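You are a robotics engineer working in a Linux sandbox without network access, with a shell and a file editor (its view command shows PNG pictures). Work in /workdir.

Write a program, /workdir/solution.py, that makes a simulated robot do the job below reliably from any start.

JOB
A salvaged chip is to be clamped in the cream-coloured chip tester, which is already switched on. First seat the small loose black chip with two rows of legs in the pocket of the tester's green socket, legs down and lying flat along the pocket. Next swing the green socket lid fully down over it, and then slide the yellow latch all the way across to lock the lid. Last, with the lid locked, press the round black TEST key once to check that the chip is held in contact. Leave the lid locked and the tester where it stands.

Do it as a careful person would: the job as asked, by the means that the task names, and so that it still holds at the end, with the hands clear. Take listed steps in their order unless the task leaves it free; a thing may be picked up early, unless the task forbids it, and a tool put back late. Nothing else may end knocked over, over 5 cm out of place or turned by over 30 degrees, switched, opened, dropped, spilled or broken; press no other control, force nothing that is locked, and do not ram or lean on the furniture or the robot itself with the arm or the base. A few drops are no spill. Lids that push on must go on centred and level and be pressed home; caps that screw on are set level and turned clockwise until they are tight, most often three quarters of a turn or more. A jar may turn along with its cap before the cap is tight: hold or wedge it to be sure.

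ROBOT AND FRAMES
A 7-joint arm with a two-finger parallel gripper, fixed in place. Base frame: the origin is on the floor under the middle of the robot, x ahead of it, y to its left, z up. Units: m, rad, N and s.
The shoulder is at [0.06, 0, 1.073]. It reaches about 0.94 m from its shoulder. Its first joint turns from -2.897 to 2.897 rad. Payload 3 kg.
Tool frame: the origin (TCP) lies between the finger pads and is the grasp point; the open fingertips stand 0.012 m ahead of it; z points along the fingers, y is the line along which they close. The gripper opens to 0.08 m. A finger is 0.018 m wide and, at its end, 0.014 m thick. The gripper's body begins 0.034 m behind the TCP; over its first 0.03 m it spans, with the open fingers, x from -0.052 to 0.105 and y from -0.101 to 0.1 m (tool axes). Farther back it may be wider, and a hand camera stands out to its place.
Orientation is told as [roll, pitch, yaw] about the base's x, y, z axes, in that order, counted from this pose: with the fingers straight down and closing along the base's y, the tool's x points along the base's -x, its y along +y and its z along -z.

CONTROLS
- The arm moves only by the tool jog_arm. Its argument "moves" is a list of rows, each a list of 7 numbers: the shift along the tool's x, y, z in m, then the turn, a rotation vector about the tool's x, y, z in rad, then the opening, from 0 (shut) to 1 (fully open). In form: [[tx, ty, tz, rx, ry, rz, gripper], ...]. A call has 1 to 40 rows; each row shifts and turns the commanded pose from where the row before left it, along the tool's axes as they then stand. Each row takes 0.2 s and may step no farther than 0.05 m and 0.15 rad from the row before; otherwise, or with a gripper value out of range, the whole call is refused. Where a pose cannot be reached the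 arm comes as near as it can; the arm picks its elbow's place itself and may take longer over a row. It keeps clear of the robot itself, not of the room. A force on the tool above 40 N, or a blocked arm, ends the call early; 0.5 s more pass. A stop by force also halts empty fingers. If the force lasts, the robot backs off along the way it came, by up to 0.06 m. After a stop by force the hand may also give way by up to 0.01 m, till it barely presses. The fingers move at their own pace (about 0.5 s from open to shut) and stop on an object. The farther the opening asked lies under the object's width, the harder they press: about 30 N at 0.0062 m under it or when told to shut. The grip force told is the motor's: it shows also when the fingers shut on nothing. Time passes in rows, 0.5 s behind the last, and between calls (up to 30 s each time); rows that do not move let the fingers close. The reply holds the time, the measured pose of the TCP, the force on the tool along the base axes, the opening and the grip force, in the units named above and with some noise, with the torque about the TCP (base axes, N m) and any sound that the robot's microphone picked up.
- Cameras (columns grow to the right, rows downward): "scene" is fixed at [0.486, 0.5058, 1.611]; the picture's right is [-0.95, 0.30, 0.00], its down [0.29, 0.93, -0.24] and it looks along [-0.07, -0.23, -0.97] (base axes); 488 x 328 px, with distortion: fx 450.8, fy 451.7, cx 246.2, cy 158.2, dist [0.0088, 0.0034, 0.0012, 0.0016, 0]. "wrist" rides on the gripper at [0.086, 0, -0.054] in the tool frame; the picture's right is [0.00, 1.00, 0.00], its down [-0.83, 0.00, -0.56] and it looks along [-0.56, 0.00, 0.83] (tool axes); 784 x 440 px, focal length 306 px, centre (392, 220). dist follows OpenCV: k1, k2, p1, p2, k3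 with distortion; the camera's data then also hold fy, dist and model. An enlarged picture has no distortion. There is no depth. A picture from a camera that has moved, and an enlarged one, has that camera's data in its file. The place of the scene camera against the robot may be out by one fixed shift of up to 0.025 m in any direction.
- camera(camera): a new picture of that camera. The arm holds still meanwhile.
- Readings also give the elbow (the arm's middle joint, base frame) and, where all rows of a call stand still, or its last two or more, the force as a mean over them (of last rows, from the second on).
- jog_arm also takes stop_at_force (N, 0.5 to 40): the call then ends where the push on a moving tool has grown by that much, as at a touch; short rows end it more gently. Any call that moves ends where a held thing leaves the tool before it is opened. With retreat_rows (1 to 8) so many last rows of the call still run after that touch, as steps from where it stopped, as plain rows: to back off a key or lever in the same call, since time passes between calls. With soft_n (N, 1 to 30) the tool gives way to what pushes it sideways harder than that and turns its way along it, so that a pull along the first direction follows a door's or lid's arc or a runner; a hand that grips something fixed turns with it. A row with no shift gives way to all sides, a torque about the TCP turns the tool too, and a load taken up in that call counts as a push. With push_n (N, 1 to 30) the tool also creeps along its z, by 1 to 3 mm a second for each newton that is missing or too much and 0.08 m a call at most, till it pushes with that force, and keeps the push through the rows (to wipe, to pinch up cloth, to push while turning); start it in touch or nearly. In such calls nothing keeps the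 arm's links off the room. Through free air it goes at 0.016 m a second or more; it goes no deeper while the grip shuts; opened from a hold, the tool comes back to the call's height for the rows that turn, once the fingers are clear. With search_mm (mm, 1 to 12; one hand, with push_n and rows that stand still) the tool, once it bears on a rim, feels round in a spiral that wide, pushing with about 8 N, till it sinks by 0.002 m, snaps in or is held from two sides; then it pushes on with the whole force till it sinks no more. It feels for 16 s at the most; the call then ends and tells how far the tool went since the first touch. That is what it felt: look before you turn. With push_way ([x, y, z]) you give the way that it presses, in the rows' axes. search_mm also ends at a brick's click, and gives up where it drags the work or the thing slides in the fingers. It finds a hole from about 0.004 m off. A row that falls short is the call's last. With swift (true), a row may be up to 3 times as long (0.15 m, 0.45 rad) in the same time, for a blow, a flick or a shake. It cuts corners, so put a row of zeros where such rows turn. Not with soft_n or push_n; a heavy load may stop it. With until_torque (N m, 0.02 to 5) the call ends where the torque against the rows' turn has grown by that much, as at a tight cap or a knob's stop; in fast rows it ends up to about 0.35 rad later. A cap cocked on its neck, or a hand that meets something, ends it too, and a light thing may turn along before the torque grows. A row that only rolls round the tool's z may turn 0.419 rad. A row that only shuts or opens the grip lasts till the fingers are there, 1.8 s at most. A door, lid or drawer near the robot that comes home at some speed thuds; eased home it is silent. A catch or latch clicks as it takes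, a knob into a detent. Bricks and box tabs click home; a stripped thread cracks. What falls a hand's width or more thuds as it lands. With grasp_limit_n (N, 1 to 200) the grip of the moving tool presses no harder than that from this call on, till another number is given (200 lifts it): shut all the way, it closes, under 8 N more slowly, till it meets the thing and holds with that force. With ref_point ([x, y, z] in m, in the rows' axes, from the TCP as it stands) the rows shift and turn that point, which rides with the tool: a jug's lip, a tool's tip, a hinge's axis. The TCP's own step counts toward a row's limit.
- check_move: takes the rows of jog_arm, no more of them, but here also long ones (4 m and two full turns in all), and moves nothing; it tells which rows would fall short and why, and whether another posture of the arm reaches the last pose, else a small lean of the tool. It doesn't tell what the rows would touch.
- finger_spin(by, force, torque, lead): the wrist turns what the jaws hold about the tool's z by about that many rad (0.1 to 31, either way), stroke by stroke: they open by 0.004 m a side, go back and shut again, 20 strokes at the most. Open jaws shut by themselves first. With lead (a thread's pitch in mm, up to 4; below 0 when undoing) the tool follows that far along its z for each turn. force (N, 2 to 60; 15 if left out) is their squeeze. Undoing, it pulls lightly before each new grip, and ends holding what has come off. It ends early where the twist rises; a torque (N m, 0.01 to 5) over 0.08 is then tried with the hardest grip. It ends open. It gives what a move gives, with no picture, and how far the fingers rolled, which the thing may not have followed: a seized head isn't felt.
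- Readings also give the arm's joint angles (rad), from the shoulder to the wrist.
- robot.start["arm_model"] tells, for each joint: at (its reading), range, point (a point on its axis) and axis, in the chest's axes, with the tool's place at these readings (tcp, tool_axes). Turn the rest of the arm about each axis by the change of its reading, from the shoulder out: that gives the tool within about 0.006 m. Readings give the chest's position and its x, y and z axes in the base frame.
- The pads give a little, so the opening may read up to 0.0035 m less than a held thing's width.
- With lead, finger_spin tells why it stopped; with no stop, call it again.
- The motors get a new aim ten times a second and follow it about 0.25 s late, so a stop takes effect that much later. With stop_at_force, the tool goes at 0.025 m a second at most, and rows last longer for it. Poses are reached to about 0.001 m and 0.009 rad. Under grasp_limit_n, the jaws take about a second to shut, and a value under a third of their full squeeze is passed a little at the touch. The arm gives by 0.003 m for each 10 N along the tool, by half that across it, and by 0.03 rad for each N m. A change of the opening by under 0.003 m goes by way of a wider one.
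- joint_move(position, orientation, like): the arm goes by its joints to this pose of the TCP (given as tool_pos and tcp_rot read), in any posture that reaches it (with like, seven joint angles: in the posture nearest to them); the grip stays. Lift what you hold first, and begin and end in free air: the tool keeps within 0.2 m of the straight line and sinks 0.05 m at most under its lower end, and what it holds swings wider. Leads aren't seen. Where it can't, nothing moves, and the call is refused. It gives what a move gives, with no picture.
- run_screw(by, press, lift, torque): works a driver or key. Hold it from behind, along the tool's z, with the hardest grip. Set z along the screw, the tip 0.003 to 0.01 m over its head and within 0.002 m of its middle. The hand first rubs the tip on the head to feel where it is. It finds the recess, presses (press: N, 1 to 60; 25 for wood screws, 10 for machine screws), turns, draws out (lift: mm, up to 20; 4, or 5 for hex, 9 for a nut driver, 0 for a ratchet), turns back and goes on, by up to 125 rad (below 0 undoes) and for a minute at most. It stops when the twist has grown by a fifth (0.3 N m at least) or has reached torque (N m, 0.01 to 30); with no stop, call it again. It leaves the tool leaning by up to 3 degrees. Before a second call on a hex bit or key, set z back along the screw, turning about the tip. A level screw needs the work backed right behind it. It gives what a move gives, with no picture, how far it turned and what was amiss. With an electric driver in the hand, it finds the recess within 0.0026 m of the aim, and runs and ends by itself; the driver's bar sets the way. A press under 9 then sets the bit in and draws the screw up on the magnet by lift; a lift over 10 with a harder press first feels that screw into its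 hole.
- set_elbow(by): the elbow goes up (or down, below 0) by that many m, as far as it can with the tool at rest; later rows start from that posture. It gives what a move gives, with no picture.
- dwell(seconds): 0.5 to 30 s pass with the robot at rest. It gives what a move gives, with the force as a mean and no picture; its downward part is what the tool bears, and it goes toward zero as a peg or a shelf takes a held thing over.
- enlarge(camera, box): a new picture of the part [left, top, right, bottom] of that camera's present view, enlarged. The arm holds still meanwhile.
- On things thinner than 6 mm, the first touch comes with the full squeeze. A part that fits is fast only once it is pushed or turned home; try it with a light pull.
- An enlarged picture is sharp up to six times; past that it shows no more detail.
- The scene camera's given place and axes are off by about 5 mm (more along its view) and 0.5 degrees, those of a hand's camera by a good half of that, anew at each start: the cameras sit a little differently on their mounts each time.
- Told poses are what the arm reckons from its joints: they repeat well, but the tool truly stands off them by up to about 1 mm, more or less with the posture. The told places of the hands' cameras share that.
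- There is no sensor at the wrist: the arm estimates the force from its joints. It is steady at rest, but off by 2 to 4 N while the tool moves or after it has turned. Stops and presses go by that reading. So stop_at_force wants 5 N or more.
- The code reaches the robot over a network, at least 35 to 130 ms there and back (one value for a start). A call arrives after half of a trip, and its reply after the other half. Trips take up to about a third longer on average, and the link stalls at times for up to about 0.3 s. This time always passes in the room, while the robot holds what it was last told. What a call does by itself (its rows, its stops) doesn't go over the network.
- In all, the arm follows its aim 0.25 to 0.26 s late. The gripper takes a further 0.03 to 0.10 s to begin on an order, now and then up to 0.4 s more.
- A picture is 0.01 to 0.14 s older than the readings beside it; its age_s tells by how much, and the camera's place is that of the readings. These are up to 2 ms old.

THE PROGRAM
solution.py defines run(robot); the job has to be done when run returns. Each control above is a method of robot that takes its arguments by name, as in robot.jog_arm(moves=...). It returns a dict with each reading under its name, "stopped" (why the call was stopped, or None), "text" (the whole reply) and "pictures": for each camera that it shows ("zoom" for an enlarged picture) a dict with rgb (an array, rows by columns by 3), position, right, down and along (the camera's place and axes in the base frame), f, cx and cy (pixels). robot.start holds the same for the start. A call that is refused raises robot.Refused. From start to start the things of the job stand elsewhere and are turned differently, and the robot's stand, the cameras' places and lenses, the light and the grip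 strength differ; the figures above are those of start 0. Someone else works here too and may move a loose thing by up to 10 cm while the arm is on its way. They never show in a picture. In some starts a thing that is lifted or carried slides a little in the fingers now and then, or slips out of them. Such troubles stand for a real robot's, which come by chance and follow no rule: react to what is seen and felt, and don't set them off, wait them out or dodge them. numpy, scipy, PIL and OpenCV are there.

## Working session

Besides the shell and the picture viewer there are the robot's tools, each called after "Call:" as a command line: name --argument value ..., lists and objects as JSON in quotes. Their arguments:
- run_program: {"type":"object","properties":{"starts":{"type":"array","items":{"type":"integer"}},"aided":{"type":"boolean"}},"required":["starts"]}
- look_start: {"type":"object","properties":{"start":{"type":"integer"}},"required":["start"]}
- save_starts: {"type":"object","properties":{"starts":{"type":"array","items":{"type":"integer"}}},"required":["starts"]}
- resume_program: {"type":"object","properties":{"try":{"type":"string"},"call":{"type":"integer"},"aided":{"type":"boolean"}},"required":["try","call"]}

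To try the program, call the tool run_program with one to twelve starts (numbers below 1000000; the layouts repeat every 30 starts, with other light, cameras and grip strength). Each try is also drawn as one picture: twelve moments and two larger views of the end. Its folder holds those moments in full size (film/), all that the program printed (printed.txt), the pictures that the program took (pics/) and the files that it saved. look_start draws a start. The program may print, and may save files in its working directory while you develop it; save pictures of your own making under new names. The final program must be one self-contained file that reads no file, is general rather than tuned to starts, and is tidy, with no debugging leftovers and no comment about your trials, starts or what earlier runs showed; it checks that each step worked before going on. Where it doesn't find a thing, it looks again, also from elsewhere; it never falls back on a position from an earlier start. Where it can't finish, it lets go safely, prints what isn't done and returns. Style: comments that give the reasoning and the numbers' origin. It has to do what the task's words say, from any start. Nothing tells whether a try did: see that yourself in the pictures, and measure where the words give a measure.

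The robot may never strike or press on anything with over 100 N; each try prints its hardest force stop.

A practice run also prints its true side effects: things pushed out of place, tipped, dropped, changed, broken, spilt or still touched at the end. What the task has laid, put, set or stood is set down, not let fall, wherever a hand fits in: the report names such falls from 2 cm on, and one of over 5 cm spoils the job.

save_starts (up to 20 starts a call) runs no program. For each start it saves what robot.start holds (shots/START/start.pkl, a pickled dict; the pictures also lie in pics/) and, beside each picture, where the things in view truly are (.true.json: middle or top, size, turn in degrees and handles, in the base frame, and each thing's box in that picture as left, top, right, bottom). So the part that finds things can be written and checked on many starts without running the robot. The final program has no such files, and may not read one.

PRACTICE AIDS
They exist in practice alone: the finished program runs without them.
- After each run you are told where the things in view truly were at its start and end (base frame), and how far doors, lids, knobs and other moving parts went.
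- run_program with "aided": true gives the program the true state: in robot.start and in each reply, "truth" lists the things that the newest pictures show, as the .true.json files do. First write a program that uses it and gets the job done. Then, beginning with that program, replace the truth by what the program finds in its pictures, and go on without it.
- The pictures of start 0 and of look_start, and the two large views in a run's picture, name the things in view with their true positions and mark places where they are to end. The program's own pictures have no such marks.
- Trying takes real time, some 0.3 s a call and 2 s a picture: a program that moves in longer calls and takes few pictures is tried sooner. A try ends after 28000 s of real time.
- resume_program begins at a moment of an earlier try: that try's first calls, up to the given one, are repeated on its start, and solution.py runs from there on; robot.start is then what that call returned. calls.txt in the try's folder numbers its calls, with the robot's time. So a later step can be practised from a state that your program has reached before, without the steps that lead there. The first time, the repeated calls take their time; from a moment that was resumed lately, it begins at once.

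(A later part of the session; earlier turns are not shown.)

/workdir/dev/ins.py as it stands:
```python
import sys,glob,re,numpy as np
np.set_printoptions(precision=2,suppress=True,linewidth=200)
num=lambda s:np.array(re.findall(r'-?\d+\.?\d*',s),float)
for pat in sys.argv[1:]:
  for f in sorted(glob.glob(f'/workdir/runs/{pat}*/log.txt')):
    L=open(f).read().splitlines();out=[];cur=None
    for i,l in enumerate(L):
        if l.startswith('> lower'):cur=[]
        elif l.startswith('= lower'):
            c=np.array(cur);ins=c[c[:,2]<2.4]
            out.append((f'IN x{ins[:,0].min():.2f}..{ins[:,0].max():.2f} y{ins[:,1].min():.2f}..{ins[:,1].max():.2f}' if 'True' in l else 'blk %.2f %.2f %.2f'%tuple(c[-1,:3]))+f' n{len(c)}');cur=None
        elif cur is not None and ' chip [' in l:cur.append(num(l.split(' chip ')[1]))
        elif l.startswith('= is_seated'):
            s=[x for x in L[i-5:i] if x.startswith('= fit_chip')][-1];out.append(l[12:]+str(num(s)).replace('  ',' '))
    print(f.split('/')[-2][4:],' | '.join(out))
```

Call:
run_program --starts '[211,220,223,224,225,230,235,238]'

```text
start 211: the program ran to its end; ended at 183 s after 116 calls; force stops 0; side effects: none; picture: runs/033_start211/film.png
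truly, at the start (base frame, m): logic chip middle [0.512, 0.269, 0.743], turned 172.0 degrees; test socket top [0.545, 0.35, 0.774], turned -90.0 degrees; test socket lid middle [0.567, 0.35, 0.806], turned to 100.0 degrees (shut 0.0, open 100.0); test socket latch middle [0.526, 0.383, 0.785], slid to 0.0 (shut 0.007, open 0.0); test key middle [0.488, 0.315, 0.776], slid to -0.0 (shut 0.0, open 0.002); chip tester switch middle [0.485, 0.375, 0.779], slid to 0.01 (shut 0.0, open 0.01)
truly, at the end (base frame, m): test socket top [0.545, 0.35, 0.774], turned -90.0 degrees; test socket lid middle [0.538, 0.35, 0.783], turned to -0.0 degrees (shut 0.0, open 100.0); test socket latch middle [0.526, 0.376, 0.785], slid to 0.007 (shut 0.007, open 0.0); test key middle [0.488, 0.315, 0.776], slid to -0.0 (shut 0.0, open 0.002); supply trimmer middle [0.546, 0.306, 0.777], turned to 120.0 degrees (shut 0.0, open 240.0); chip tester switch middle [0.485, 0.375, 0.779], slid to 0.01 (shut 0.0, open 0.01); chip tester middle [0.54, 0.35, 0.763], turned -90.0 degrees; hot plate dial middle [0.807, 0.25, 0.771], turned to 0.0 degrees (shut 0.0, open 180.0); small blue board middle [0.824, 0.415, 0.742], turned -84.0 degrees; spare circuit board middle [0.69, 0.645, 0.761], turned -90.0 degrees; dusty filter middle [0.878, 0.52, 0.848], turned -90.0 degrees; fume fan switch middle [0.855, 0.49, 0.759], slid to 0.0 (shut 0.0, open 0.01); hot plate middle [0.88, 0.29, 0.781], turned -90.0 degrees; perfboard middle [0.824, 0.55, 0.741], turned -90.0 degrees; fume fan middle [0.9, 0.52, 0.821], turned -90.0 degrees; green pump nozzle middle [0.679, 0.732, 0.75], turned -3.0 degrees
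truly, parts that move: test socket lid turns from 0 (shut) to 100 (open) degrees: 100 at the start, -0 to 100 on the way, -0 at the end; test socket latch slides from 7 (shut) to 0 (open) mm: 0 at the start, 0 to 7 on the way, 7 at the end; test key slides from 0 (shut) to 2 (open) mm: -0 at the start, -0 to -0 on the way, -0 at the end; chip tester switch slides from 0 (shut) to 10 (open) mm: 10 at the start, 10 to 10 on the way, 10 at the end; supply trimmer turns from 0 (shut) to 240 (open) degrees: 120 at the start, 120 to 120 on the way, 120 at the end; hot plate dial turns from 0 (shut) to 180 (open) degrees: 0 at the start, 0 to 0 on the way, 0 at the end; fume fan switch slides from 0 (shut) to 10 (open) mm: 0 at the start, 0 to 0 on the way, 0 at the end; multimeter dial turns from 0 (shut) to 120 (open) degrees: 0 at the start, 0 to 0 on the way, 0 at the end
Done: find the tester.
Done: seat the chip.
Done: shut the lid.
Done: lock the latch.
Done: check the contact with TEST.

start 220: the program ran to its end; ended at 201 s after 142 calls; force stops 0; side effects: none; picture: runs/033_start220/film.png
truly, at the start (base frame, m): logic chip middle [0.878, -0.076, 0.743], turned -172.0 degrees; test socket top [0.668, -0.173, 0.774], turned -135.0 degrees; test socket lid middle [0.684, -0.189, 0.806], turned to 100.0 degrees (shut 0.0, open 100.0); test socket latch middle [0.678, -0.136, 0.785], slid to 0.0 (shut 0.007, open 0.0); test key middle [0.603, -0.158, 0.776], slid to -0.0 (shut 0.0, open 0.002); chip tester switch middle [0.643, -0.113, 0.779], slid to 0.01 (shut 0.0, open 0.01); chip tester middle [0.665, -0.17, 0.763], turned -135.0 degrees
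truly, at the end (base frame, m): test socket top [0.668, -0.174, 0.774], turned -135.0 degrees; test socket lid middle [0.662, -0.169, 0.783], turned to -0.0 degrees (shut 0.0, open 100.0); test socket latch middle [0.672, -0.142, 0.785], slid to 0.007 (shut 0.007, open 0.0); test key middle [0.602, -0.159, 0.776], slid to -0.0 (shut 0.0, open 0.002); supply trimmer middle [0.637, -0.206, 0.777], turned to 120.0 degrees (shut 0.0, open 240.0); chip tester switch middle [0.643, -0.114, 0.779], slid to 0.01 (shut 0.0, open 0.01); chip tester middle [0.664, -0.17, 0.763], turned -135.0 degrees; hot plate dial middle [0.782, -0.429, 0.771], turned to 0.0 degrees (shut 0.0, open 180.0); small blue board middle [0.911, -0.325, 0.742], turned -129.0 degrees; spare circuit board middle [0.979, -0.067, 0.761], turned -135.0 degrees; dusty filter middle [1.024, -0.288, 0.848], turned -135.0 degrees; fume fan switch middle [0.986, -0.293, 0.759], slid to 0.0 (shut 0.0, open 0.01); hot plate middle [0.863, -0.453, 0.781], turned -135.0 degrees; perfboard middle [1.007, -0.229, 0.741], turned -135.0 degrees; fume fan middle [1.039, -0.304, 0.821], turned -135.0 degrees; green pump nozzle middle [1.033, 0.002, 0.75], turned -48.0 degrees
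truly, parts that move: test socket lid turns from 0 (shut) to 100 (open) degrees: 100 at the start, 0 to 100 on the way, -0 at the end; test socket latch slides from 7 (shut) to 0 (open) mm: 0 at the start, 0 to 7 on the way, 7 at the end; test key slides from 0 (shut) to 2 (open) mm: -0 at the start, -0 to -0 on the way, -0 at the end; chip tester switch slides from 0 (shut) to 10 (open) mm: 10 at the start, 10 to 10 on the way, 10 at the end; hot plate dial turns from 0 (shut) to 180 (open) degrees: 0 at the start, 0 to 0 on the way, 0 at the end; fume fan switch slides from 0 (shut) to 10 (open) mm: 0 at the start, 0 to 0 on the way, 0 at the end; supply trimmer turns from 0 (shut) to 240 (open) degrees: 120 at the start, 120 to 120 on the way, 120 at the end; green pump release button slides from 0 (shut) to 2 (open) mm: -0 at the start, -0 to -0 on the way, -0 at the end
Done: find the tester.
Done: seat the chip.
Done: shut the lid.
Done: lock the latch.
Done: check the contact with TEST.

start 223: the program ran to its end; ended at 205 s after 140 calls; force stops 0; side effects: none; picture: runs/033_start223/film.png
truly, at the start (base frame, m): logic chip middle [0.659, 0.425, 0.743], turned 125.0 degrees; test socket top [0.545, 0.4, 0.774], turned -90.0 degrees; test socket lid middle [0.567, 0.4, 0.806], turned to 100.0 degrees (shut 0.0, open 100.0); test socket latch middle [0.526, 0.433, 0.785], slid to 0.0 (shut 0.007, open 0.0); test key middle [0.488, 0.365, 0.776], slid to -0.0 (shut 0.0, open 0.002); chip tester switch middle [0.485, 0.425, 0.779], slid to 0.01 (shut 0.0, open 0.01); chip tester middle [0.54, 0.4, 0.763], turned -90.0 degrees; supply trimmer middle [0.546, 0.356, 0.777], turned to 120.0 degrees (shut 0.0, open 240.0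)
truly, at the end (base frame, m): test socket top [0.545, 0.4, 0.774], turned -90.0 degrees; test socket lid middle [0.537, 0.4, 0.783], turned to -0.0 degrees (shut 0.0, open 100.0); test socket latch middle [0.526, 0.426, 0.785], slid to 0.007 (shut 0.007, open 0.0); test key middle [0.488, 0.364, 0.776], slid to -0.0 (shut 0.0, open 0.002); supply trimmer middle [0.546, 0.356, 0.777], turned to 120.0 degrees (shut 0.0, open 240.0); chip tester switch middle [0.485, 0.424, 0.779], slid to 0.01 (shut 0.0, open 0.01); chip tester middle [0.54, 0.4, 0.763], turned -90.0 degrees; hot plate dial middle [0.806, 0.3, 0.771], turned to 0.0 degrees (shut 0.0, open 180.0); small blue board middle [0.824, 0.465, 0.742], turned -84.0 degrees; spare circuit board middle [0.69, 0.695, 0.761], turned -90.0 degrees; dusty filter middle [0.878, 0.57, 0.848], turned -90.0 degrees; fume fan switch middle [0.855, 0.54, 0.759], slid to 0.0 (shut 0.0, open 0.01); hot plate middle [0.88, 0.34, 0.781], turned -90.0 degrees; perfboard middle [0.824, 0.6, 0.741], turned -90.0 degrees; fume fan middle [0.9, 0.57, 0.821], turned -90.0 degrees; green pump nozzle middle [0.679, 0.782, 0.75], turned -3.0 degrees
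truly, parts that move: test socket lid turns from 0 (shut) to 100 (open) degrees: 100 at the start, -0 to 100 on the way, -0 at the end; test socket latch slides from 7 (shut) to 0 (open) mm: 0 at the start, 0 to 7 on the way, 7 at the end; test key slides from 0 (shut) to 2 (open) mm: -0 at the start, -0 to -0 on the way, -0 at the end; chip tester switch slides from 0 (shut) to 10 (open) mm: 10 at the start, 10 to 10 on the way, 10 at the end; supply trimmer turns from 0 (shut) to 240 (open) degrees: 120 at the start, 120 to 120 on the way, 120 at the end; hot plate dial turns from 0 (shut) to 180 (open) degrees: 0 at the start, 0 to 0 on the way, 0 at the end; fume fan switch slides from 0 (shut) to 10 (open) mm: 0 at the start, 0 to 0 on the way, 0 at the end
Done: find the tester.
Once more: the chip no longer lies where it did.
Once more: the chip has slipped out of the fingers.
Done: seat the chip.
Done: shut the lid.
Done: lock the latch.
Done: check the contact with TEST.

start 224: the program ran to its end; ended at 189 s after 121 calls; force stops 0; side effects: none; picture: runs/033_start224/film.png
truly, at the start (base frame, m): logic chip middle [0.145, 0.865, 0.743], turned 116.0 degrees; test socket top [0.208, 0.633, 0.774], turned -45.0 degrees; test socket lid middle [0.224, 0.649, 0.806], turned to 100.0 degrees (shut 0.0, open 100.0); test socket latch middle [0.172, 0.643, 0.785], slid to 0.0 (shut 0.007, open 0.0); test key middle [0.193, 0.568, 0.776], slid to -0.0 (shut 0.0, open 0.002); supply trimmer middle [0.24, 0.603, 0.777], turned to 120.0 degrees (shut 0.0, open 240.0); chip tester switch middle [0.148, 0.608, 0.779], slid to 0.01 (shut 0.0, open 0.01); chip tester middle [0.205, 0.629, 0.763], turned -45.0 degrees; black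 test lead middle [0.549, 0.504, 0.747]
truly, at the end (base frame, m): test socket top [0.208, 0.633, 0.774], turned -45.0 degrees; test socket lid middle [0.203, 0.628, 0.783], turned to -0.0 degrees (shut 0.0, open 100.0); test socket latch middle [0.177, 0.638, 0.785], slid to 0.007 (shut 0.007, open 0.0); test key middle [0.193, 0.568, 0.776], slid to -0.0 (shut 0.0, open 0.002); supply trimmer middle [0.24, 0.602, 0.777], turned to 120.0 degrees (shut 0.0, open 240.0); chip tester switch middle [0.148, 0.608, 0.779], slid to 0.01 (shut 0.0, open 0.01); chip tester middle [0.205, 0.629, 0.763], turned -45.0 degrees; hot plate dial middle [0.464, 0.747, 0.771], turned to 0.0 degrees (shut 0.0, open 180.0); small blue board middle [0.36, 0.876, 0.742], turned -39.0 degrees; spare circuit board middle [0.102, 0.944, 0.761], turned -45.0 degrees; dusty filter middle [0.323, 0.988, 0.848], turned -45.0 degrees; fume fan switch middle [0.328, 0.951, 0.759], slid to 0.0 (shut 0.0, open 0.01); hot plate middle [0.488, 0.828, 0.781], turned -45.0 degrees; perfboard middle [0.264, 0.972, 0.741], turned -45.0 degrees; fume fan middle [0.339, 1.004, 0.821], turned -45.0 degrees; green pump nozzle middle [0.033, 0.998, 0.75], turned 42.0 degrees
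truly, parts that move: test socket lid turns from 0 (shut) to 100 (open) degrees: 100 at the start, -0 to 100 on the way, -0 at the end; test socket latch slides from 7 (shut) to 0 (open) mm: 0 at the start, 0 to 7 on the way, 7 at the end; test key slides from 0 (shut) to 2 (open) mm: -0 at the start, -0 to -0 on the way, -0 at the end; supply trimmer turns from 0 (shut) to 240 (open) degrees: 120 at the start, 120 to 120 on the way, 120 at the end; chip tester switch slides from 0 (shut) to 10 (open) mm: 10 at the start, 10 to 10 on the way, 10 at the end; hot plate dial turns from 0 (shut) to 180 (open) degrees: 0 at the start, 0 to 0 on the way, 0 at the end; fume fan switch slides from 0 (shut) to 10 (open) mm: 0 at the start, 0 to 0 on the way, 0 at the end
Done: find the tester.
Done: seat the chip.
Done: shut the lid.
Done: lock the latch.
Done: check the contact with TEST.

start 225: the program ran to its end; ended at 174 s after 117 calls; force stops 0; side effects: none; picture: runs/033_start225/film.png
truly, at the start (base frame, m): logic chip middle [0.535, 0.441, 0.743], turned 42.0 degrees; test socket top [0.595, 0.35, 0.774], turned -90.0 degrees; test socket lid middle [0.617, 0.35, 0.806], turned to 100.0 degrees (shut 0.0, open 100.0); test socket latch middle [0.576, 0.383, 0.785], slid to 0.0 (shut 0.007, open 0.0); test key middle [0.538, 0.315, 0.776], slid to -0.0 (shut 0.0, open 0.002); chip tester switch middle [0.535, 0.375, 0.779], slid to 0.01 (shut 0.0, open 0.01); supply trimmer middle [0.596, 0.306, 0.777], turned to 120.0 degrees (shut 0.0, open 240.0); chip tester middle [0.59, 0.35, 0.763], turned -90.0 degrees
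truly, at the end (base frame, m): test socket top [0.595, 0.35, 0.774], turned -90.0 degrees; test socket lid middle [0.588, 0.35, 0.783], turned to -0.0 degrees (shut 0.0, open 100.0); test socket latch middle [0.576, 0.376, 0.785], slid to 0.007 (shut 0.007, open 0.0); test key middle [0.538, 0.315, 0.776], slid to -0.0 (shut 0.0, open 0.002); supply trimmer middle [0.596, 0.306, 0.777], turned to 120.0 degrees (shut 0.0, open 240.0); chip tester switch middle [0.535, 0.375, 0.779], slid to 0.01 (shut 0.0, open 0.01); chip tester middle [0.59, 0.35, 0.763], turned -90.0 degrees; hot plate dial middle [0.857, 0.25, 0.771], turned to 0.0 degrees (shut 0.0, open 180.0); spare circuit board middle [0.74, 0.645, 0.761], turned -90.0 degrees; dusty filter middle [0.928, 0.52, 0.848], turned -90.0 degrees; fume fan switch middle [0.905, 0.49, 0.759], slid to 0.0 (shut 0.0, open 0.01); hot plate middle [0.93, 0.29, 0.781], turned -90.0 degrees; perfboard middle [0.874, 0.55, 0.741], turned -90.0 degrees; fume fan middle [0.95, 0.52, 0.821], turned -90.0 degrees; green pump nozzle middle [0.729, 0.732, 0.75], turned -3.0 degrees; hot plate cord middle [1.011, 0.402, 0.75]
truly, parts that move: test socket lid turns from 0 (shut) to 100 (open) degrees: 100 at the start, -0 to 100 on the way, -0 at the end; test socket latch slides from 7 (shut) to 0 (open) mm: 0 at the start, 0 to 7 on the way, 7 at the end; test key slides from 0 (shut) to 2 (open) mm: -0 at the start, -0 to -0 on the way, -0 at the end; chip tester switch slides from 0 (shut) to 10 (open) mm: 10 at the start, 10 to 10 on the way, 10 at the end; supply trimmer turns from 0 (shut) to 240 (open) degrees: 120 at the start, 120 to 120 on the way, 120 at the end; hot plate dial turns from 0 (shut) to 180 (open) degrees: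 0 at the start, 0 to 0 on the way, 0 at the end; fume fan switch slides from 0 (shut) to 10 (open) mm: 0 at the start, 0 to 0 on the way, 0 at the end
Done: find the tester.
Done: seat the chip.
Done: shut the lid.
Done: lock the latch.
Done: check the contact with TEST.

start 230: the program ran to its end; ended at 192 s after 123 calls; force stops 1, the hardest at 40 N; side effects: none; picture: runs/033_start230/film.png
truly, at the start (base frame, m): logic chip middle [0.602, 0.678, 0.743], turned 172.0 degrees; test socket top [0.645, 0.3, 0.774], turned -90.0 degrees; test socket lid middle [0.667, 0.3, 0.806], turned to 100.0 degrees (shut 0.0, open 100.0); test socket latch middle [0.626, 0.333, 0.785], slid to 0.0 (shut 0.007, open 0.0); test key middle [0.588, 0.265, 0.776], slid to -0.0 (shut 0.0, open 0.002); supply trimmer middle [0.646, 0.256, 0.777], turned to 120.0 degrees (shut 0.0, open 240.0); chip tester switch middle [0.585, 0.325, 0.779], slid to 0.01 (shut 0.0, open 0.01); chip tester middle [0.64, 0.3, 0.763], turned -90.0 degrees; black test lead middle [0.795, -0.033, 0.747]; red test lead middle [0.794, -0.118, 0.747]
truly, at the end (base frame, m): test socket top [0.645, 0.3, 0.774], turned -90.0 degrees; test socket lid middle [0.638, 0.3, 0.783], turned to -0.0 degrees (shut 0.0, open 100.0); test socket latch middle [0.626, 0.326, 0.785], slid to 0.007 (shut 0.007, open 0.0); test key middle [0.588, 0.265, 0.776], slid to -0.0 (shut 0.0, open 0.002); supply trimmer middle [0.646, 0.256, 0.777], turned to 120.0 degrees (shut 0.0, open 240.0); chip tester switch middle [0.585, 0.325, 0.779], slid to 0.01 (shut 0.0, open 0.01); chip tester middle [0.64, 0.3, 0.763], turned -90.0 degrees; hot plate dial middle [0.907, 0.2, 0.771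], turned to 0.0 degrees (shut 0.0, open 180.0); small blue board middle [0.924, 0.365, 0.742], turned -84.0 degrees; spare circuit board middle [0.79, 0.595, 0.761], turned -90.0 degrees; dusty filter middle [0.978, 0.47, 0.848], turned -90.0 degrees; fume fan switch middle [0.955, 0.44, 0.759], slid to 0.0 (shut 0.0, open 0.01); hot plate middle [0.98, 0.24, 0.781], turned -90.0 degrees; perfboard middle [0.924, 0.5, 0.741], turned -90.0 degrees; fume fan middle [1.0, 0.47, 0.821], turned -90.0 degrees; green pump nozzle middle [0.779, 0.682, 0.75], turned -3.0 degrees
truly, parts that move: test socket lid turns from 0 (shut) to 100 (open) degrees: 100 at the start, -0 to 100 on the way, -0 at the end; test socket latch slides from 7 (shut) to 0 (open) mm: 0 at the start, 0 to 7 on the way, 7 at the end; test key slides from 0 (shut) to 2 (open) mm: -0 at the start, -0 to -0 on the way, -0 at the end; supply trimmer turns from 0 (shut) to 240 (open) degrees: 120 at the start, 120 to 120 on the way, 120 at the end; chip tester switch slides from 0 (shut) to 10 (open) mm: 10 at the start, 10 to 10 on the way, 10 at the end; hot plate dial turns from 0 (shut) to 180 (open) degrees: 0 at the start, 0 to 0 on the way, 0 at the end; fume fan switch slides from 0 (shut) to 10 (open) mm: 0 at the start, 0 to 0 on the way, 0 at the end; green pump plunger slides from 0 (shut) to 26 (open) mm: -0 at the start, -0 to -0 on the way, -0 at the end
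Done: find the tester.
Done: seat the chip.
Done: shut the lid.
Done: lock the latch.
Done: check the contact with TEST.

start 235: the program ran to its end; ended at 192 s after 120 calls; force stops 0; side effects: none; picture: runs/033_start235/film.png
truly, at the start (base frame, m): logic chip middle [0.611, 0.709, 0.743], turned -68.0 degrees; test socket top [0.595, 0.35, 0.774], turned -90.0 degrees; test socket lid middle [0.617, 0.35, 0.806], turned to 100.0 degrees (shut 0.0, open 100.0); test socket latch middle [0.576, 0.383, 0.785], slid to 0.0 (shut 0.007, open 0.0); test key middle [0.538, 0.315, 0.776], slid to -0.0 (shut 0.0, open 0.002); chip tester switch middle [0.535, 0.375, 0.779], slid to 0.01 (shut 0.0, open 0.01)
truly, at the end (base frame, m): test socket top [0.595, 0.35, 0.774], turned -90.0 degrees; test socket lid middle [0.588, 0.35, 0.783], turned to -0.0 degrees (shut 0.0, open 100.0); test socket latch middle [0.576, 0.376, 0.785], slid to 0.007 (shut 0.007, open 0.0); test key middle [0.538, 0.315, 0.776], slid to -0.0 (shut 0.0, open 0.002); supply trimmer middle [0.596, 0.306, 0.777], turned to 120.0 degrees (shut 0.0, open 240.0); chip tester switch middle [0.535, 0.375, 0.779], slid to 0.01 (shut 0.0, open 0.01); chip tester middle [0.59, 0.35, 0.763], turned -90.0 degrees; hot plate dial middle [0.857, 0.25, 0.771], turned to 0.0 degrees (shut 0.0, open 180.0); small blue board middle [0.874, 0.415, 0.742], turned -84.0 degrees; spare circuit board middle [0.74, 0.645, 0.761], turned -90.0 degrees; dusty filter middle [0.928, 0.52, 0.848], turned -90.0 degrees; fume fan switch middle [0.905, 0.49, 0.759], slid to 0.0 (shut 0.0, open 0.01); hot plate middle [0.93, 0.29, 0.781], turned -90.0 degrees; perfboard middle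 [0.874, 0.55, 0.741], turned -90.0 degrees; fume fan middle [0.95, 0.52, 0.821], turned -90.0 degrees; green pump nozzle middle [0.729, 0.732, 0.75], turned -3.0 degrees
truly, parts that move: test socket lid turns from 0 (shut) to 100 (open) degrees: 100 at the start, -0 to 100 on the way, -0 at the end; test socket latch slides from 7 (shut) to 0 (open) mm: 0 at the start, 0 to 7 on the way, 7 at the end; test key slides from 0 (shut) to 2 (open) mm: -0 at the start, -0 to -0 on the way, -0 at the end; chip tester switch slides from 0 (shut) to 10 (open) mm: 10 at the start, 10 to 10 on the way, 10 at the end; hot plate dial turns from 0 (shut) to 180 (open) degrees: 0 at the start, 0 to 0 on the way, 0 at the end; fume fan switch slides from 0 (shut) to 10 (open) mm: 0 at the start, 0 to 0 on the way, 0 at the end; supply trimmer turns from 0 (shut) to 240 (open) degrees: 120 at the start, 120 to 120 on the way, 120 at the end; green pump plunger slides from 0 (shut) to 26 (open) mm: -0 at the start, -0 to -0 on the way, -0 at the end
Done: find the tester.
Done: seat the chip.
Done: shut the lid.
Done: lock the latch.
Done: check the contact with TEST.

start 238: the program ran to its end; ended at 265 s after 165 calls; force stops 0; side effects: none; picture: runs/033_start238/film.png
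truly, at the start (base frame, m): logic chip middle [0.488, 0.379, 0.743], turned -180.0 degrees; test socket top [0.595, 0.35, 0.774], turned -90.0 degrees; test socket lid middle [0.617, 0.35, 0.806], turned to 100.0 degrees (shut 0.0, open 100.0); test socket latch middle [0.576, 0.383, 0.785], slid to 0.0 (shut 0.007, open 0.0); test key middle [0.538, 0.315, 0.776], slid to -0.0 (shut 0.0, open 0.002); black test lead middle [0.745, 0.018, 0.747]; red test lead middle [0.744, -0.068, 0.747]; used perfboard middle [0.69, -0.2, 0.741], turned -90.0 degrees; supply trimmer middle [0.596, 0.306, 0.777], turned to 120.0 degrees (shut 0.0, open 240.0); 1 amp fuse middle [0.78, -0.19, 0.747], turned -90.0 degrees; black probe middle [0.869, 0.05, 0.747], turned -90.0 degrees; blown fuse middle [0.778, -0.245, 0.747], turned -90.0 degrees; red probe middle [0.869, -0.1, 0.747], turned -90.0 degrees
truly, at the end (base frame, m): test socket top [0.595, 0.35, 0.774], turned -90.0 degrees; test socket lid middle [0.588, 0.35, 0.783], turned to -0.0 degrees (shut 0.0, open 100.0); test socket latch middle [0.576, 0.376, 0.785], slid to 0.007 (shut 0.007, open 0.0); test key middle [0.538, 0.315, 0.776], slid to -0.0 (shut 0.0, open 0.002); supply trimmer middle [0.596, 0.306, 0.777], turned to 120.0 degrees (shut 0.0, open 240.0); chip tester switch middle [0.535, 0.375, 0.779], slid to 0.01 (shut 0.0, open 0.01); chip tester middle [0.59, 0.35, 0.763], turned -90.0 degrees; hot plate dial middle [0.856, 0.25, 0.771], turned to 0.0 degrees (shut 0.0, open 180.0); spare circuit board middle [0.74, 0.645, 0.761], turned -90.0 degrees; dusty filter middle [0.928, 0.52, 0.848], turned -90.0 degrees; fume fan switch middle [0.905, 0.49, 0.759], slid to 0.0 (shut 0.0, open 0.01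); hot plate middle [0.93, 0.29, 0.781], turned -90.0 degrees; perfboard middle [0.874, 0.55, 0.741], turned -90.0 degrees; fume fan middle [0.95, 0.52, 0.821], turned -90.0 degrees; green pump nozzle middle [0.729, 0.732, 0.75], turned -3.0 degrees; hot plate cord middle [1.011, 0.402, 0.75]
truly, parts that move: test socket lid turns from 0 (shut) to 100 (open) degrees: 100 at the start, -0 to 100 on the way, -0 at the end; test socket latch slides from 7 (shut) to 0 (open) mm: 0 at the start, 0 to 7 on the way, 7 at the end; test key slides from 0 (shut) to 2 (open) mm: -0 at the start, -0 to -0 on the way, -0 at the end; supply trimmer turns from 0 (shut) to 240 (open) degrees: 120 at the start, 120 to 120 on the way, 120 at the end; chip tester switch slides from 0 (shut) to 10 (open) mm: 10 at the start, 10 to 10 on the way, 10 at the end; fume fan switch slides from 0 (shut) to 10 (open) mm: 0 at the start, 0 to 0 on the way, 0 at the end; hot plate dial turns from 0 (shut) to 180 (open) degrees: 0 at the start, 0 to 0 on the way, 0 at the end
Done: find the tester.
Once more: the chip no longer lies where it did.
Done: seat the chip.
Done: shut the lid.
Done: lock the latch.
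Done: check the contact with TEST.
```

```bash
cd /workdir; grep -n -B5 -A3 -E "40 N|above|exceed" runs/033_start230/log.txt | cut -c1-230 | head -30; echo; grep -n -B10 -A8 "slipped" runs/033_start223/log.txt | cut -c1-170; python dev/ins.py 033 | cut -c1-220
```

```text
125-= fit_chip ([ 0.33 -0.62  1.49 -0.37  0.09  0.01], 0.9832)
126-= fit_socket True
127-   tester [646.31 299.4  774.44   0.     0.   -90.39]
128-= look_at_both None
129-> let_go
130:  t131 tip [0.2 0.6 4.9] tilt -9.0 w 26.6 F [ 6.2  4.9 -1.4] stopped in row 2: the force on the tool passed its limit at 40 N (the readings are from after the stop); the commanded pose is now the measured one 
131-  t133 tip [0.1 0.7 4.9] tilt -9.0 w 26.6 F [ 5.8  5.7 -4.7]  
132-  t134 tip [ 0.5  0.2 30.1] tilt -9.0 w 26.6 F [ 4.2  5.2 -4.1]  
133-  t135 tip [ 0.3 -9.3 30. ] tilt -9.0 w 26.6 F [ 5.6  4.  -5.3]  

66-  t70 tip [ 49.5 127.5 -30.3] tilt -5.0 w 26.6 F [-0.4 -1.9  0.5]  
67-  t73 tip [ 49.4 127.5 -30.2] tilt -5.0 w 18.6 F [-0.5 -1.7  0.6]  
68-> insert
69-> carry
70-  t74 tip [ 50.2 127.7  16.1] tilt -5.0 w 18.6 F [-1.   1.3 -1.5]  chip [  49.94  128.24   12.82   -0.22   -0.01 -150.1 ]
71-  t75 tip [ 49.9 127.7  15.9] tilt -5.0 w 18.6 F [-1.5  1.7 -1.5]  chip [  49.64  128.24   12.62   -0.22   -0.01 -150.1 ]
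72-  t76 tip [ 50.6 127.3  16.2] tilt 0.1 w 18.6 F [-0.4  0.1 -1.4]  chip [  50.13  128.05   13.05   -5.32    0.26 -150.1 ]
73-  t80 tip [ 78.9 -34.6  16.7] tilt -0.1 w 18.6 F [ 1.7 -3.2 -1.9]  chip [ 79.66 -35.12  13.54  -5.09   0.55  57.37]
74-  t83 tip [ 22.3 -36.2  14.9] tilt -0.2 w 0.0 F [-0.2 -8.   1.2] stopped in row 8: the held thing left the tool; the commanded pose is now the measured one chip [ 22.4
75-  t84 tip [ 22.9 -35.6  15.1] tilt -0.2 w 0.0 F [-0.2 -9.   0.3]  chip [ 23.01 -36.53  11.94  -4.97  -0.02   5.97]
76:PRINT Once more: the chip has slipped out of the fingers.
77-  t86 tip [ 23.  -35.7 145.5] tilt -0.2 w 0.0 F [-0.2 -6.7 -2.1]  
78-  t88 tip [ -0.8  29.7 147. ] tilt 20.0 w 0.0 F [ 0.3 -7.4 -0.8]  
79-  t89 tip [ -0.1  30.3 120.2] tilt 20.2 w 0.0 F [-1.4 -8.2  2. ]  
80-  t90 tip [ -0.1  30.1 120.3] tilt 20.2 w 0.0 F [-1.5 -8.3  1.6]  
81-VIEW 9
82-= find_tester (0.8256, [0. 0. 0. 0. 0. 0.])
83-  t92 tip [  0.2 -14.6  35.3] tilt -9.1 w 0.0 F [ 0.4 -9.5  0. ]  
84-  t93 tip [  0.3 -14.6  35.2] tilt -9.0 w 0.0 F [ 0.2 -9.4 -0.3]  
start211 IN x0.06..0.06 y-0.38..-0.38 n5 | True[ 0.18 0.01 -0.3 -0.39 0.21 0.53 0.99]
start220 IN x0.03..0.17 y-0.60..-0.53 n29 | True[-0.33 0.05 -0.33 -0.47 0.07 -0.02 0.93]
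start223 False[ 3.27 -1.23 -1.6 -25.22 -3.13 -2.54  0.47] | IN x0.37..0.38 y-0.26..-0.15 n8 | True[ 0.13 0.08 -0.19 -6.26 0.32 0.55 0.92]
start224 IN x-0.12..-0.04 y-0.39..-0.25 n6 | True[-0.1 -0.64 0.39 -0.75 -0.88 -0.83 0.86]
start225 IN x-0.14..-0.04 y-0.34..-0.34 n7 | True[ 0.18 -1.16 0.69 -0.57 -1.04 -1.46 0.9 ]
start230 IN x0.30..0.60 y-0.62..-0.52 n11 | True[ 0.07 -0.22 0.42 -0.38 1.2  2.07 0.95]
start235 IN x0.40..0.40 y-0.17..-0.17 n7 | True[ 0.31 0.34 0.07 -0.06 0.09 0.07 0.89]
start238 IN x0.15..0.35 y-0.04..0.26 n7 | True[-0.16 0.24 -0.  -0.12 0.59 0.96 0.92]
```

```bash
cd /workdir && sed -n 108,124p runs/033_start230/log.txt | cut -c1-150; grep -h "= camera" runs/033_start230/log.txt; grep -h "40 N" runs/0{16,17,22,23,28,29,33}*/log.txt | cut -c1-90; echo; for f in runs/0{22,23,29,33}*/log.txt; do grep -A14 "= lower_into_pocket True" $f | grep -A1 "> let_go" | grep tip | cut -c1-75; done | sort -k6 | awk '{$1="";print}' | head -40
```

```text
= look_at_both None
  t119 tip [0.7 0.5 8.8] tilt -9.0 w 18.5 F [ 3.   5.1 -4.4]  chip [ 0.7  -0.72  5.52 -0.15  0.24  0.3 ]
> lower_into_pocket
  t120 tip [0.6 0.4 7.5] tilt -9.0 w 18.5 F [ 3.7  4.8 -4.5]  chip [ 0.6  -0.82  4.22 -0.15  0.24  0.36]
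  t120 tip [0.6 0.4 7.6] tilt -9.0 w 18.5 F [ 3.8  4.4 -5. ]  chip [ 0.6  -0.82  4.32 -0.15  0.24  0.36]
  t121 tip [0.6 0.4 6.5] tilt -9.0 w 18.5 F [ 4.5  5.3 -4.5]  chip [ 0.6  -0.82  3.22 -0.15  0.24  0.36]
  t124 tip [0.8 0.5 8.7] tilt -9.0 w 18.5 F [ 6.5  5.2 -4.6]  chip [ 0.8  -0.72  5.42 -0.15  0.24  0.36]
  t124 tip [0.6 0.7 7.4] tilt -9.0 w 18.5 F [ 6.9  5.7 -4.2]  chip [ 0.6  -0.52  4.12 -0.15  0.24  0.36]
  t125 tip [0.6 0.7 7.5] tilt -9.0 w 18.5 F [ 6.8  5.8 -4.3]  chip [ 0.6  -0.52  4.22 -0.15  0.24  0.36]
  t126 tip [0.5 0.7 6.5] tilt -9.0 w 18.5 F [ 6.2  5.8 -4.2]  chip [ 0.5  -0.52  3.22 -0.15  0.24  0.36]
  t127 tip [0.5 0.7 6.6] tilt -9.0 w 18.5 F [ 6.1  5.7 -4.3]  chip [ 0.5  -0.52  3.32 -0.15  0.24  0.36]
  t128 tip [0.6 0.7 5.5] tilt -9.0 w 18.5 F [ 6.7  5.  -3.5]  chip [ 0.6  -0.52  2.22 -0.15  0.24  0.36]
  t128 tip [0.6 0.7 5.6] tilt -9.0 w 18.5 F [ 6.5  5.  -3.7]  chip [ 0.6  -0.52  2.32 -0.15  0.24  0.36]
  t129 tip [0.3 0.6 4.8] tilt -9.0 w 18.5 F [ 6.9  5.4 -3.5]  chip [ 0.3  -0.62  1.52 -0.15  0.24  0.36]
= lower_into_pocket True
  t130 tip [0.3 0.6 4.8] tilt -9.0 w 18.5 F [ 6.8  5.5 -3.3]  chip [ 0.3  -0.62  1.52 -0.15  0.24  0.36]
VIEW 11
= camera [-0.84 -2.2  -5.59 -0.01  0.02 -0.03] 1.0
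  t126 tip [ 34.6 -57.3   2.2] tilt 0.1 w 0.0 F [-0.7 -1.3  0. ] stopped in row 8: the for
  t72 tip [-0.3  0.7  4.2] tilt -5.9 w 32.6 F [0.3 1.  3.4] stopped in row 1: the force on
  t46 tip [-334.6   30.   -28.1] tilt 44.9 w 56.6 F [-0.6 -2.2  1.8] stopped in row 1: the
  t84 tip [-317.6   36.9  -28.2] tilt 44.9 w 80.0 F [0.1 0.8 0.4] stopped in row 8: the fo
  t207 tip [ 34.8 -56.5   2. ] tilt 0.4 w 7.0 F [0.7 1.  0.4] stopped in row 17: the force
  t131 tip [0.2 0.6 4.9] tilt -9.0 w 26.6 F [ 6.2  4.9 -1.4] stopped in row 2: the force o

 tip [0. 0.9 5. ] tilt -9.2 w 26.6 F [-1.5 -2.3 -7.4]
 tip [-0.2 1.5 5. ] tilt -9.3 w 26.7 F [ 1.4 1.2 -0.2]
 tip [0.3 2. 5.7] tilt -13.1 w 26.7 F [ 0.4 -0.6 1. ]
 tip [0.1 1.8 5.7] tilt -13.6 w 26.6 F [ 1.6 -1.2 1.7]
 tip [0.2 2. 5.6] tilt -13.8 w 26.4 F [4. 0.4 4.1]
 tip [-0.5 2.7 5.9] tilt -17.0 w 26.4 F [-1.4 0.7 -1.4]
 tip [0.2 1.5 6.1] tilt -17.9 w 26.6 F [-3.1 4.6 1.3]
 tip [-0.5 -0.2 4.5] tilt -5.2 w 26.5 F [-2.5 2.9 -0.1]
 tip [-0.6 0.7 5.1] tilt -5.4 w 26.5 F [ 2.9 -5.8 8.6]
 tip [-0.1 0.9 4.1] tilt -5.6 w 26.5 F [-0.5 -4. -0.2]
 tip [0.1 0.5 4.1] tilt -5.6 w 26.6 F [ 1.5 -1.4 0.9]
 tip [-0.3 0.7 4.2] tilt -5.9 w 32.6 F [0.3 1. 3.4] stopped in row
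 tip [0.2 0.6 4.9] tilt -9.0 w 26.6 F [ 6.2 4.9 -1.4] stopped in row
 tip [0.2 0.8 5.3] tilt -9.0 w 26.7 F [0.8 0.3 0.5]
 tip [-0.1 0.6 4.7] tilt -9.1 w 26.6 F [-0.1 -1.4 1.6]
 tip [-0.5 1.7 4.9] tilt -9.2 w 26.6 F [ 1.7 -0.8 0.2]
 tip [0.2 1.7 4.7] tilt -9.2 w 26.6 F [-0.2 2.2 1.3]
 tip [0.3 1. 4.7] tilt -9.3 w 26.4 F [-2.6 -2.4 3.2]
 tip [-0.1 0.1 4.7] tilt -9.3 w 26.6 F [ 0. -0.2 -0.4]
 tip [-0.3 1.6 4.6] tilt -9.3 w 26.6 F [ 0.2 -1.1 0.9]
 tip [-0.5 1.2 4.7] tilt -9.4 w 26.5 F [-1. -1.9 5.2]
 tip [-0.1 0.5 6.2] tilt -9.4 w 26.5 F [1.4 1.2 0.4]
 tip [-0.2 0.9 5.5] tilt -9.5 w 26.4 F [1.5 2.8 0.2]
 tip [-0.2 0.9 4.9] tilt -9.5 w 26.6 F [-2.1 0.5 0.4]
 tip [-0.2 1.4 4.8] tilt -9.7 w 26.6 F [ 1.4 5.4 -1.2]
 tip [-0.2 1.1 5.2] tilt -9.7 w 26.6 F [-2.8 -2.7 -4.8]
 tip [-0.3 0.4 5.1] tilt -9.9 w 26.5 F [ 4.6 -3.3 5.8]
 tip [0. 0.4 4.7] tilt -9.9 w 26.9 F [-0.4 1.4 4.1]
```

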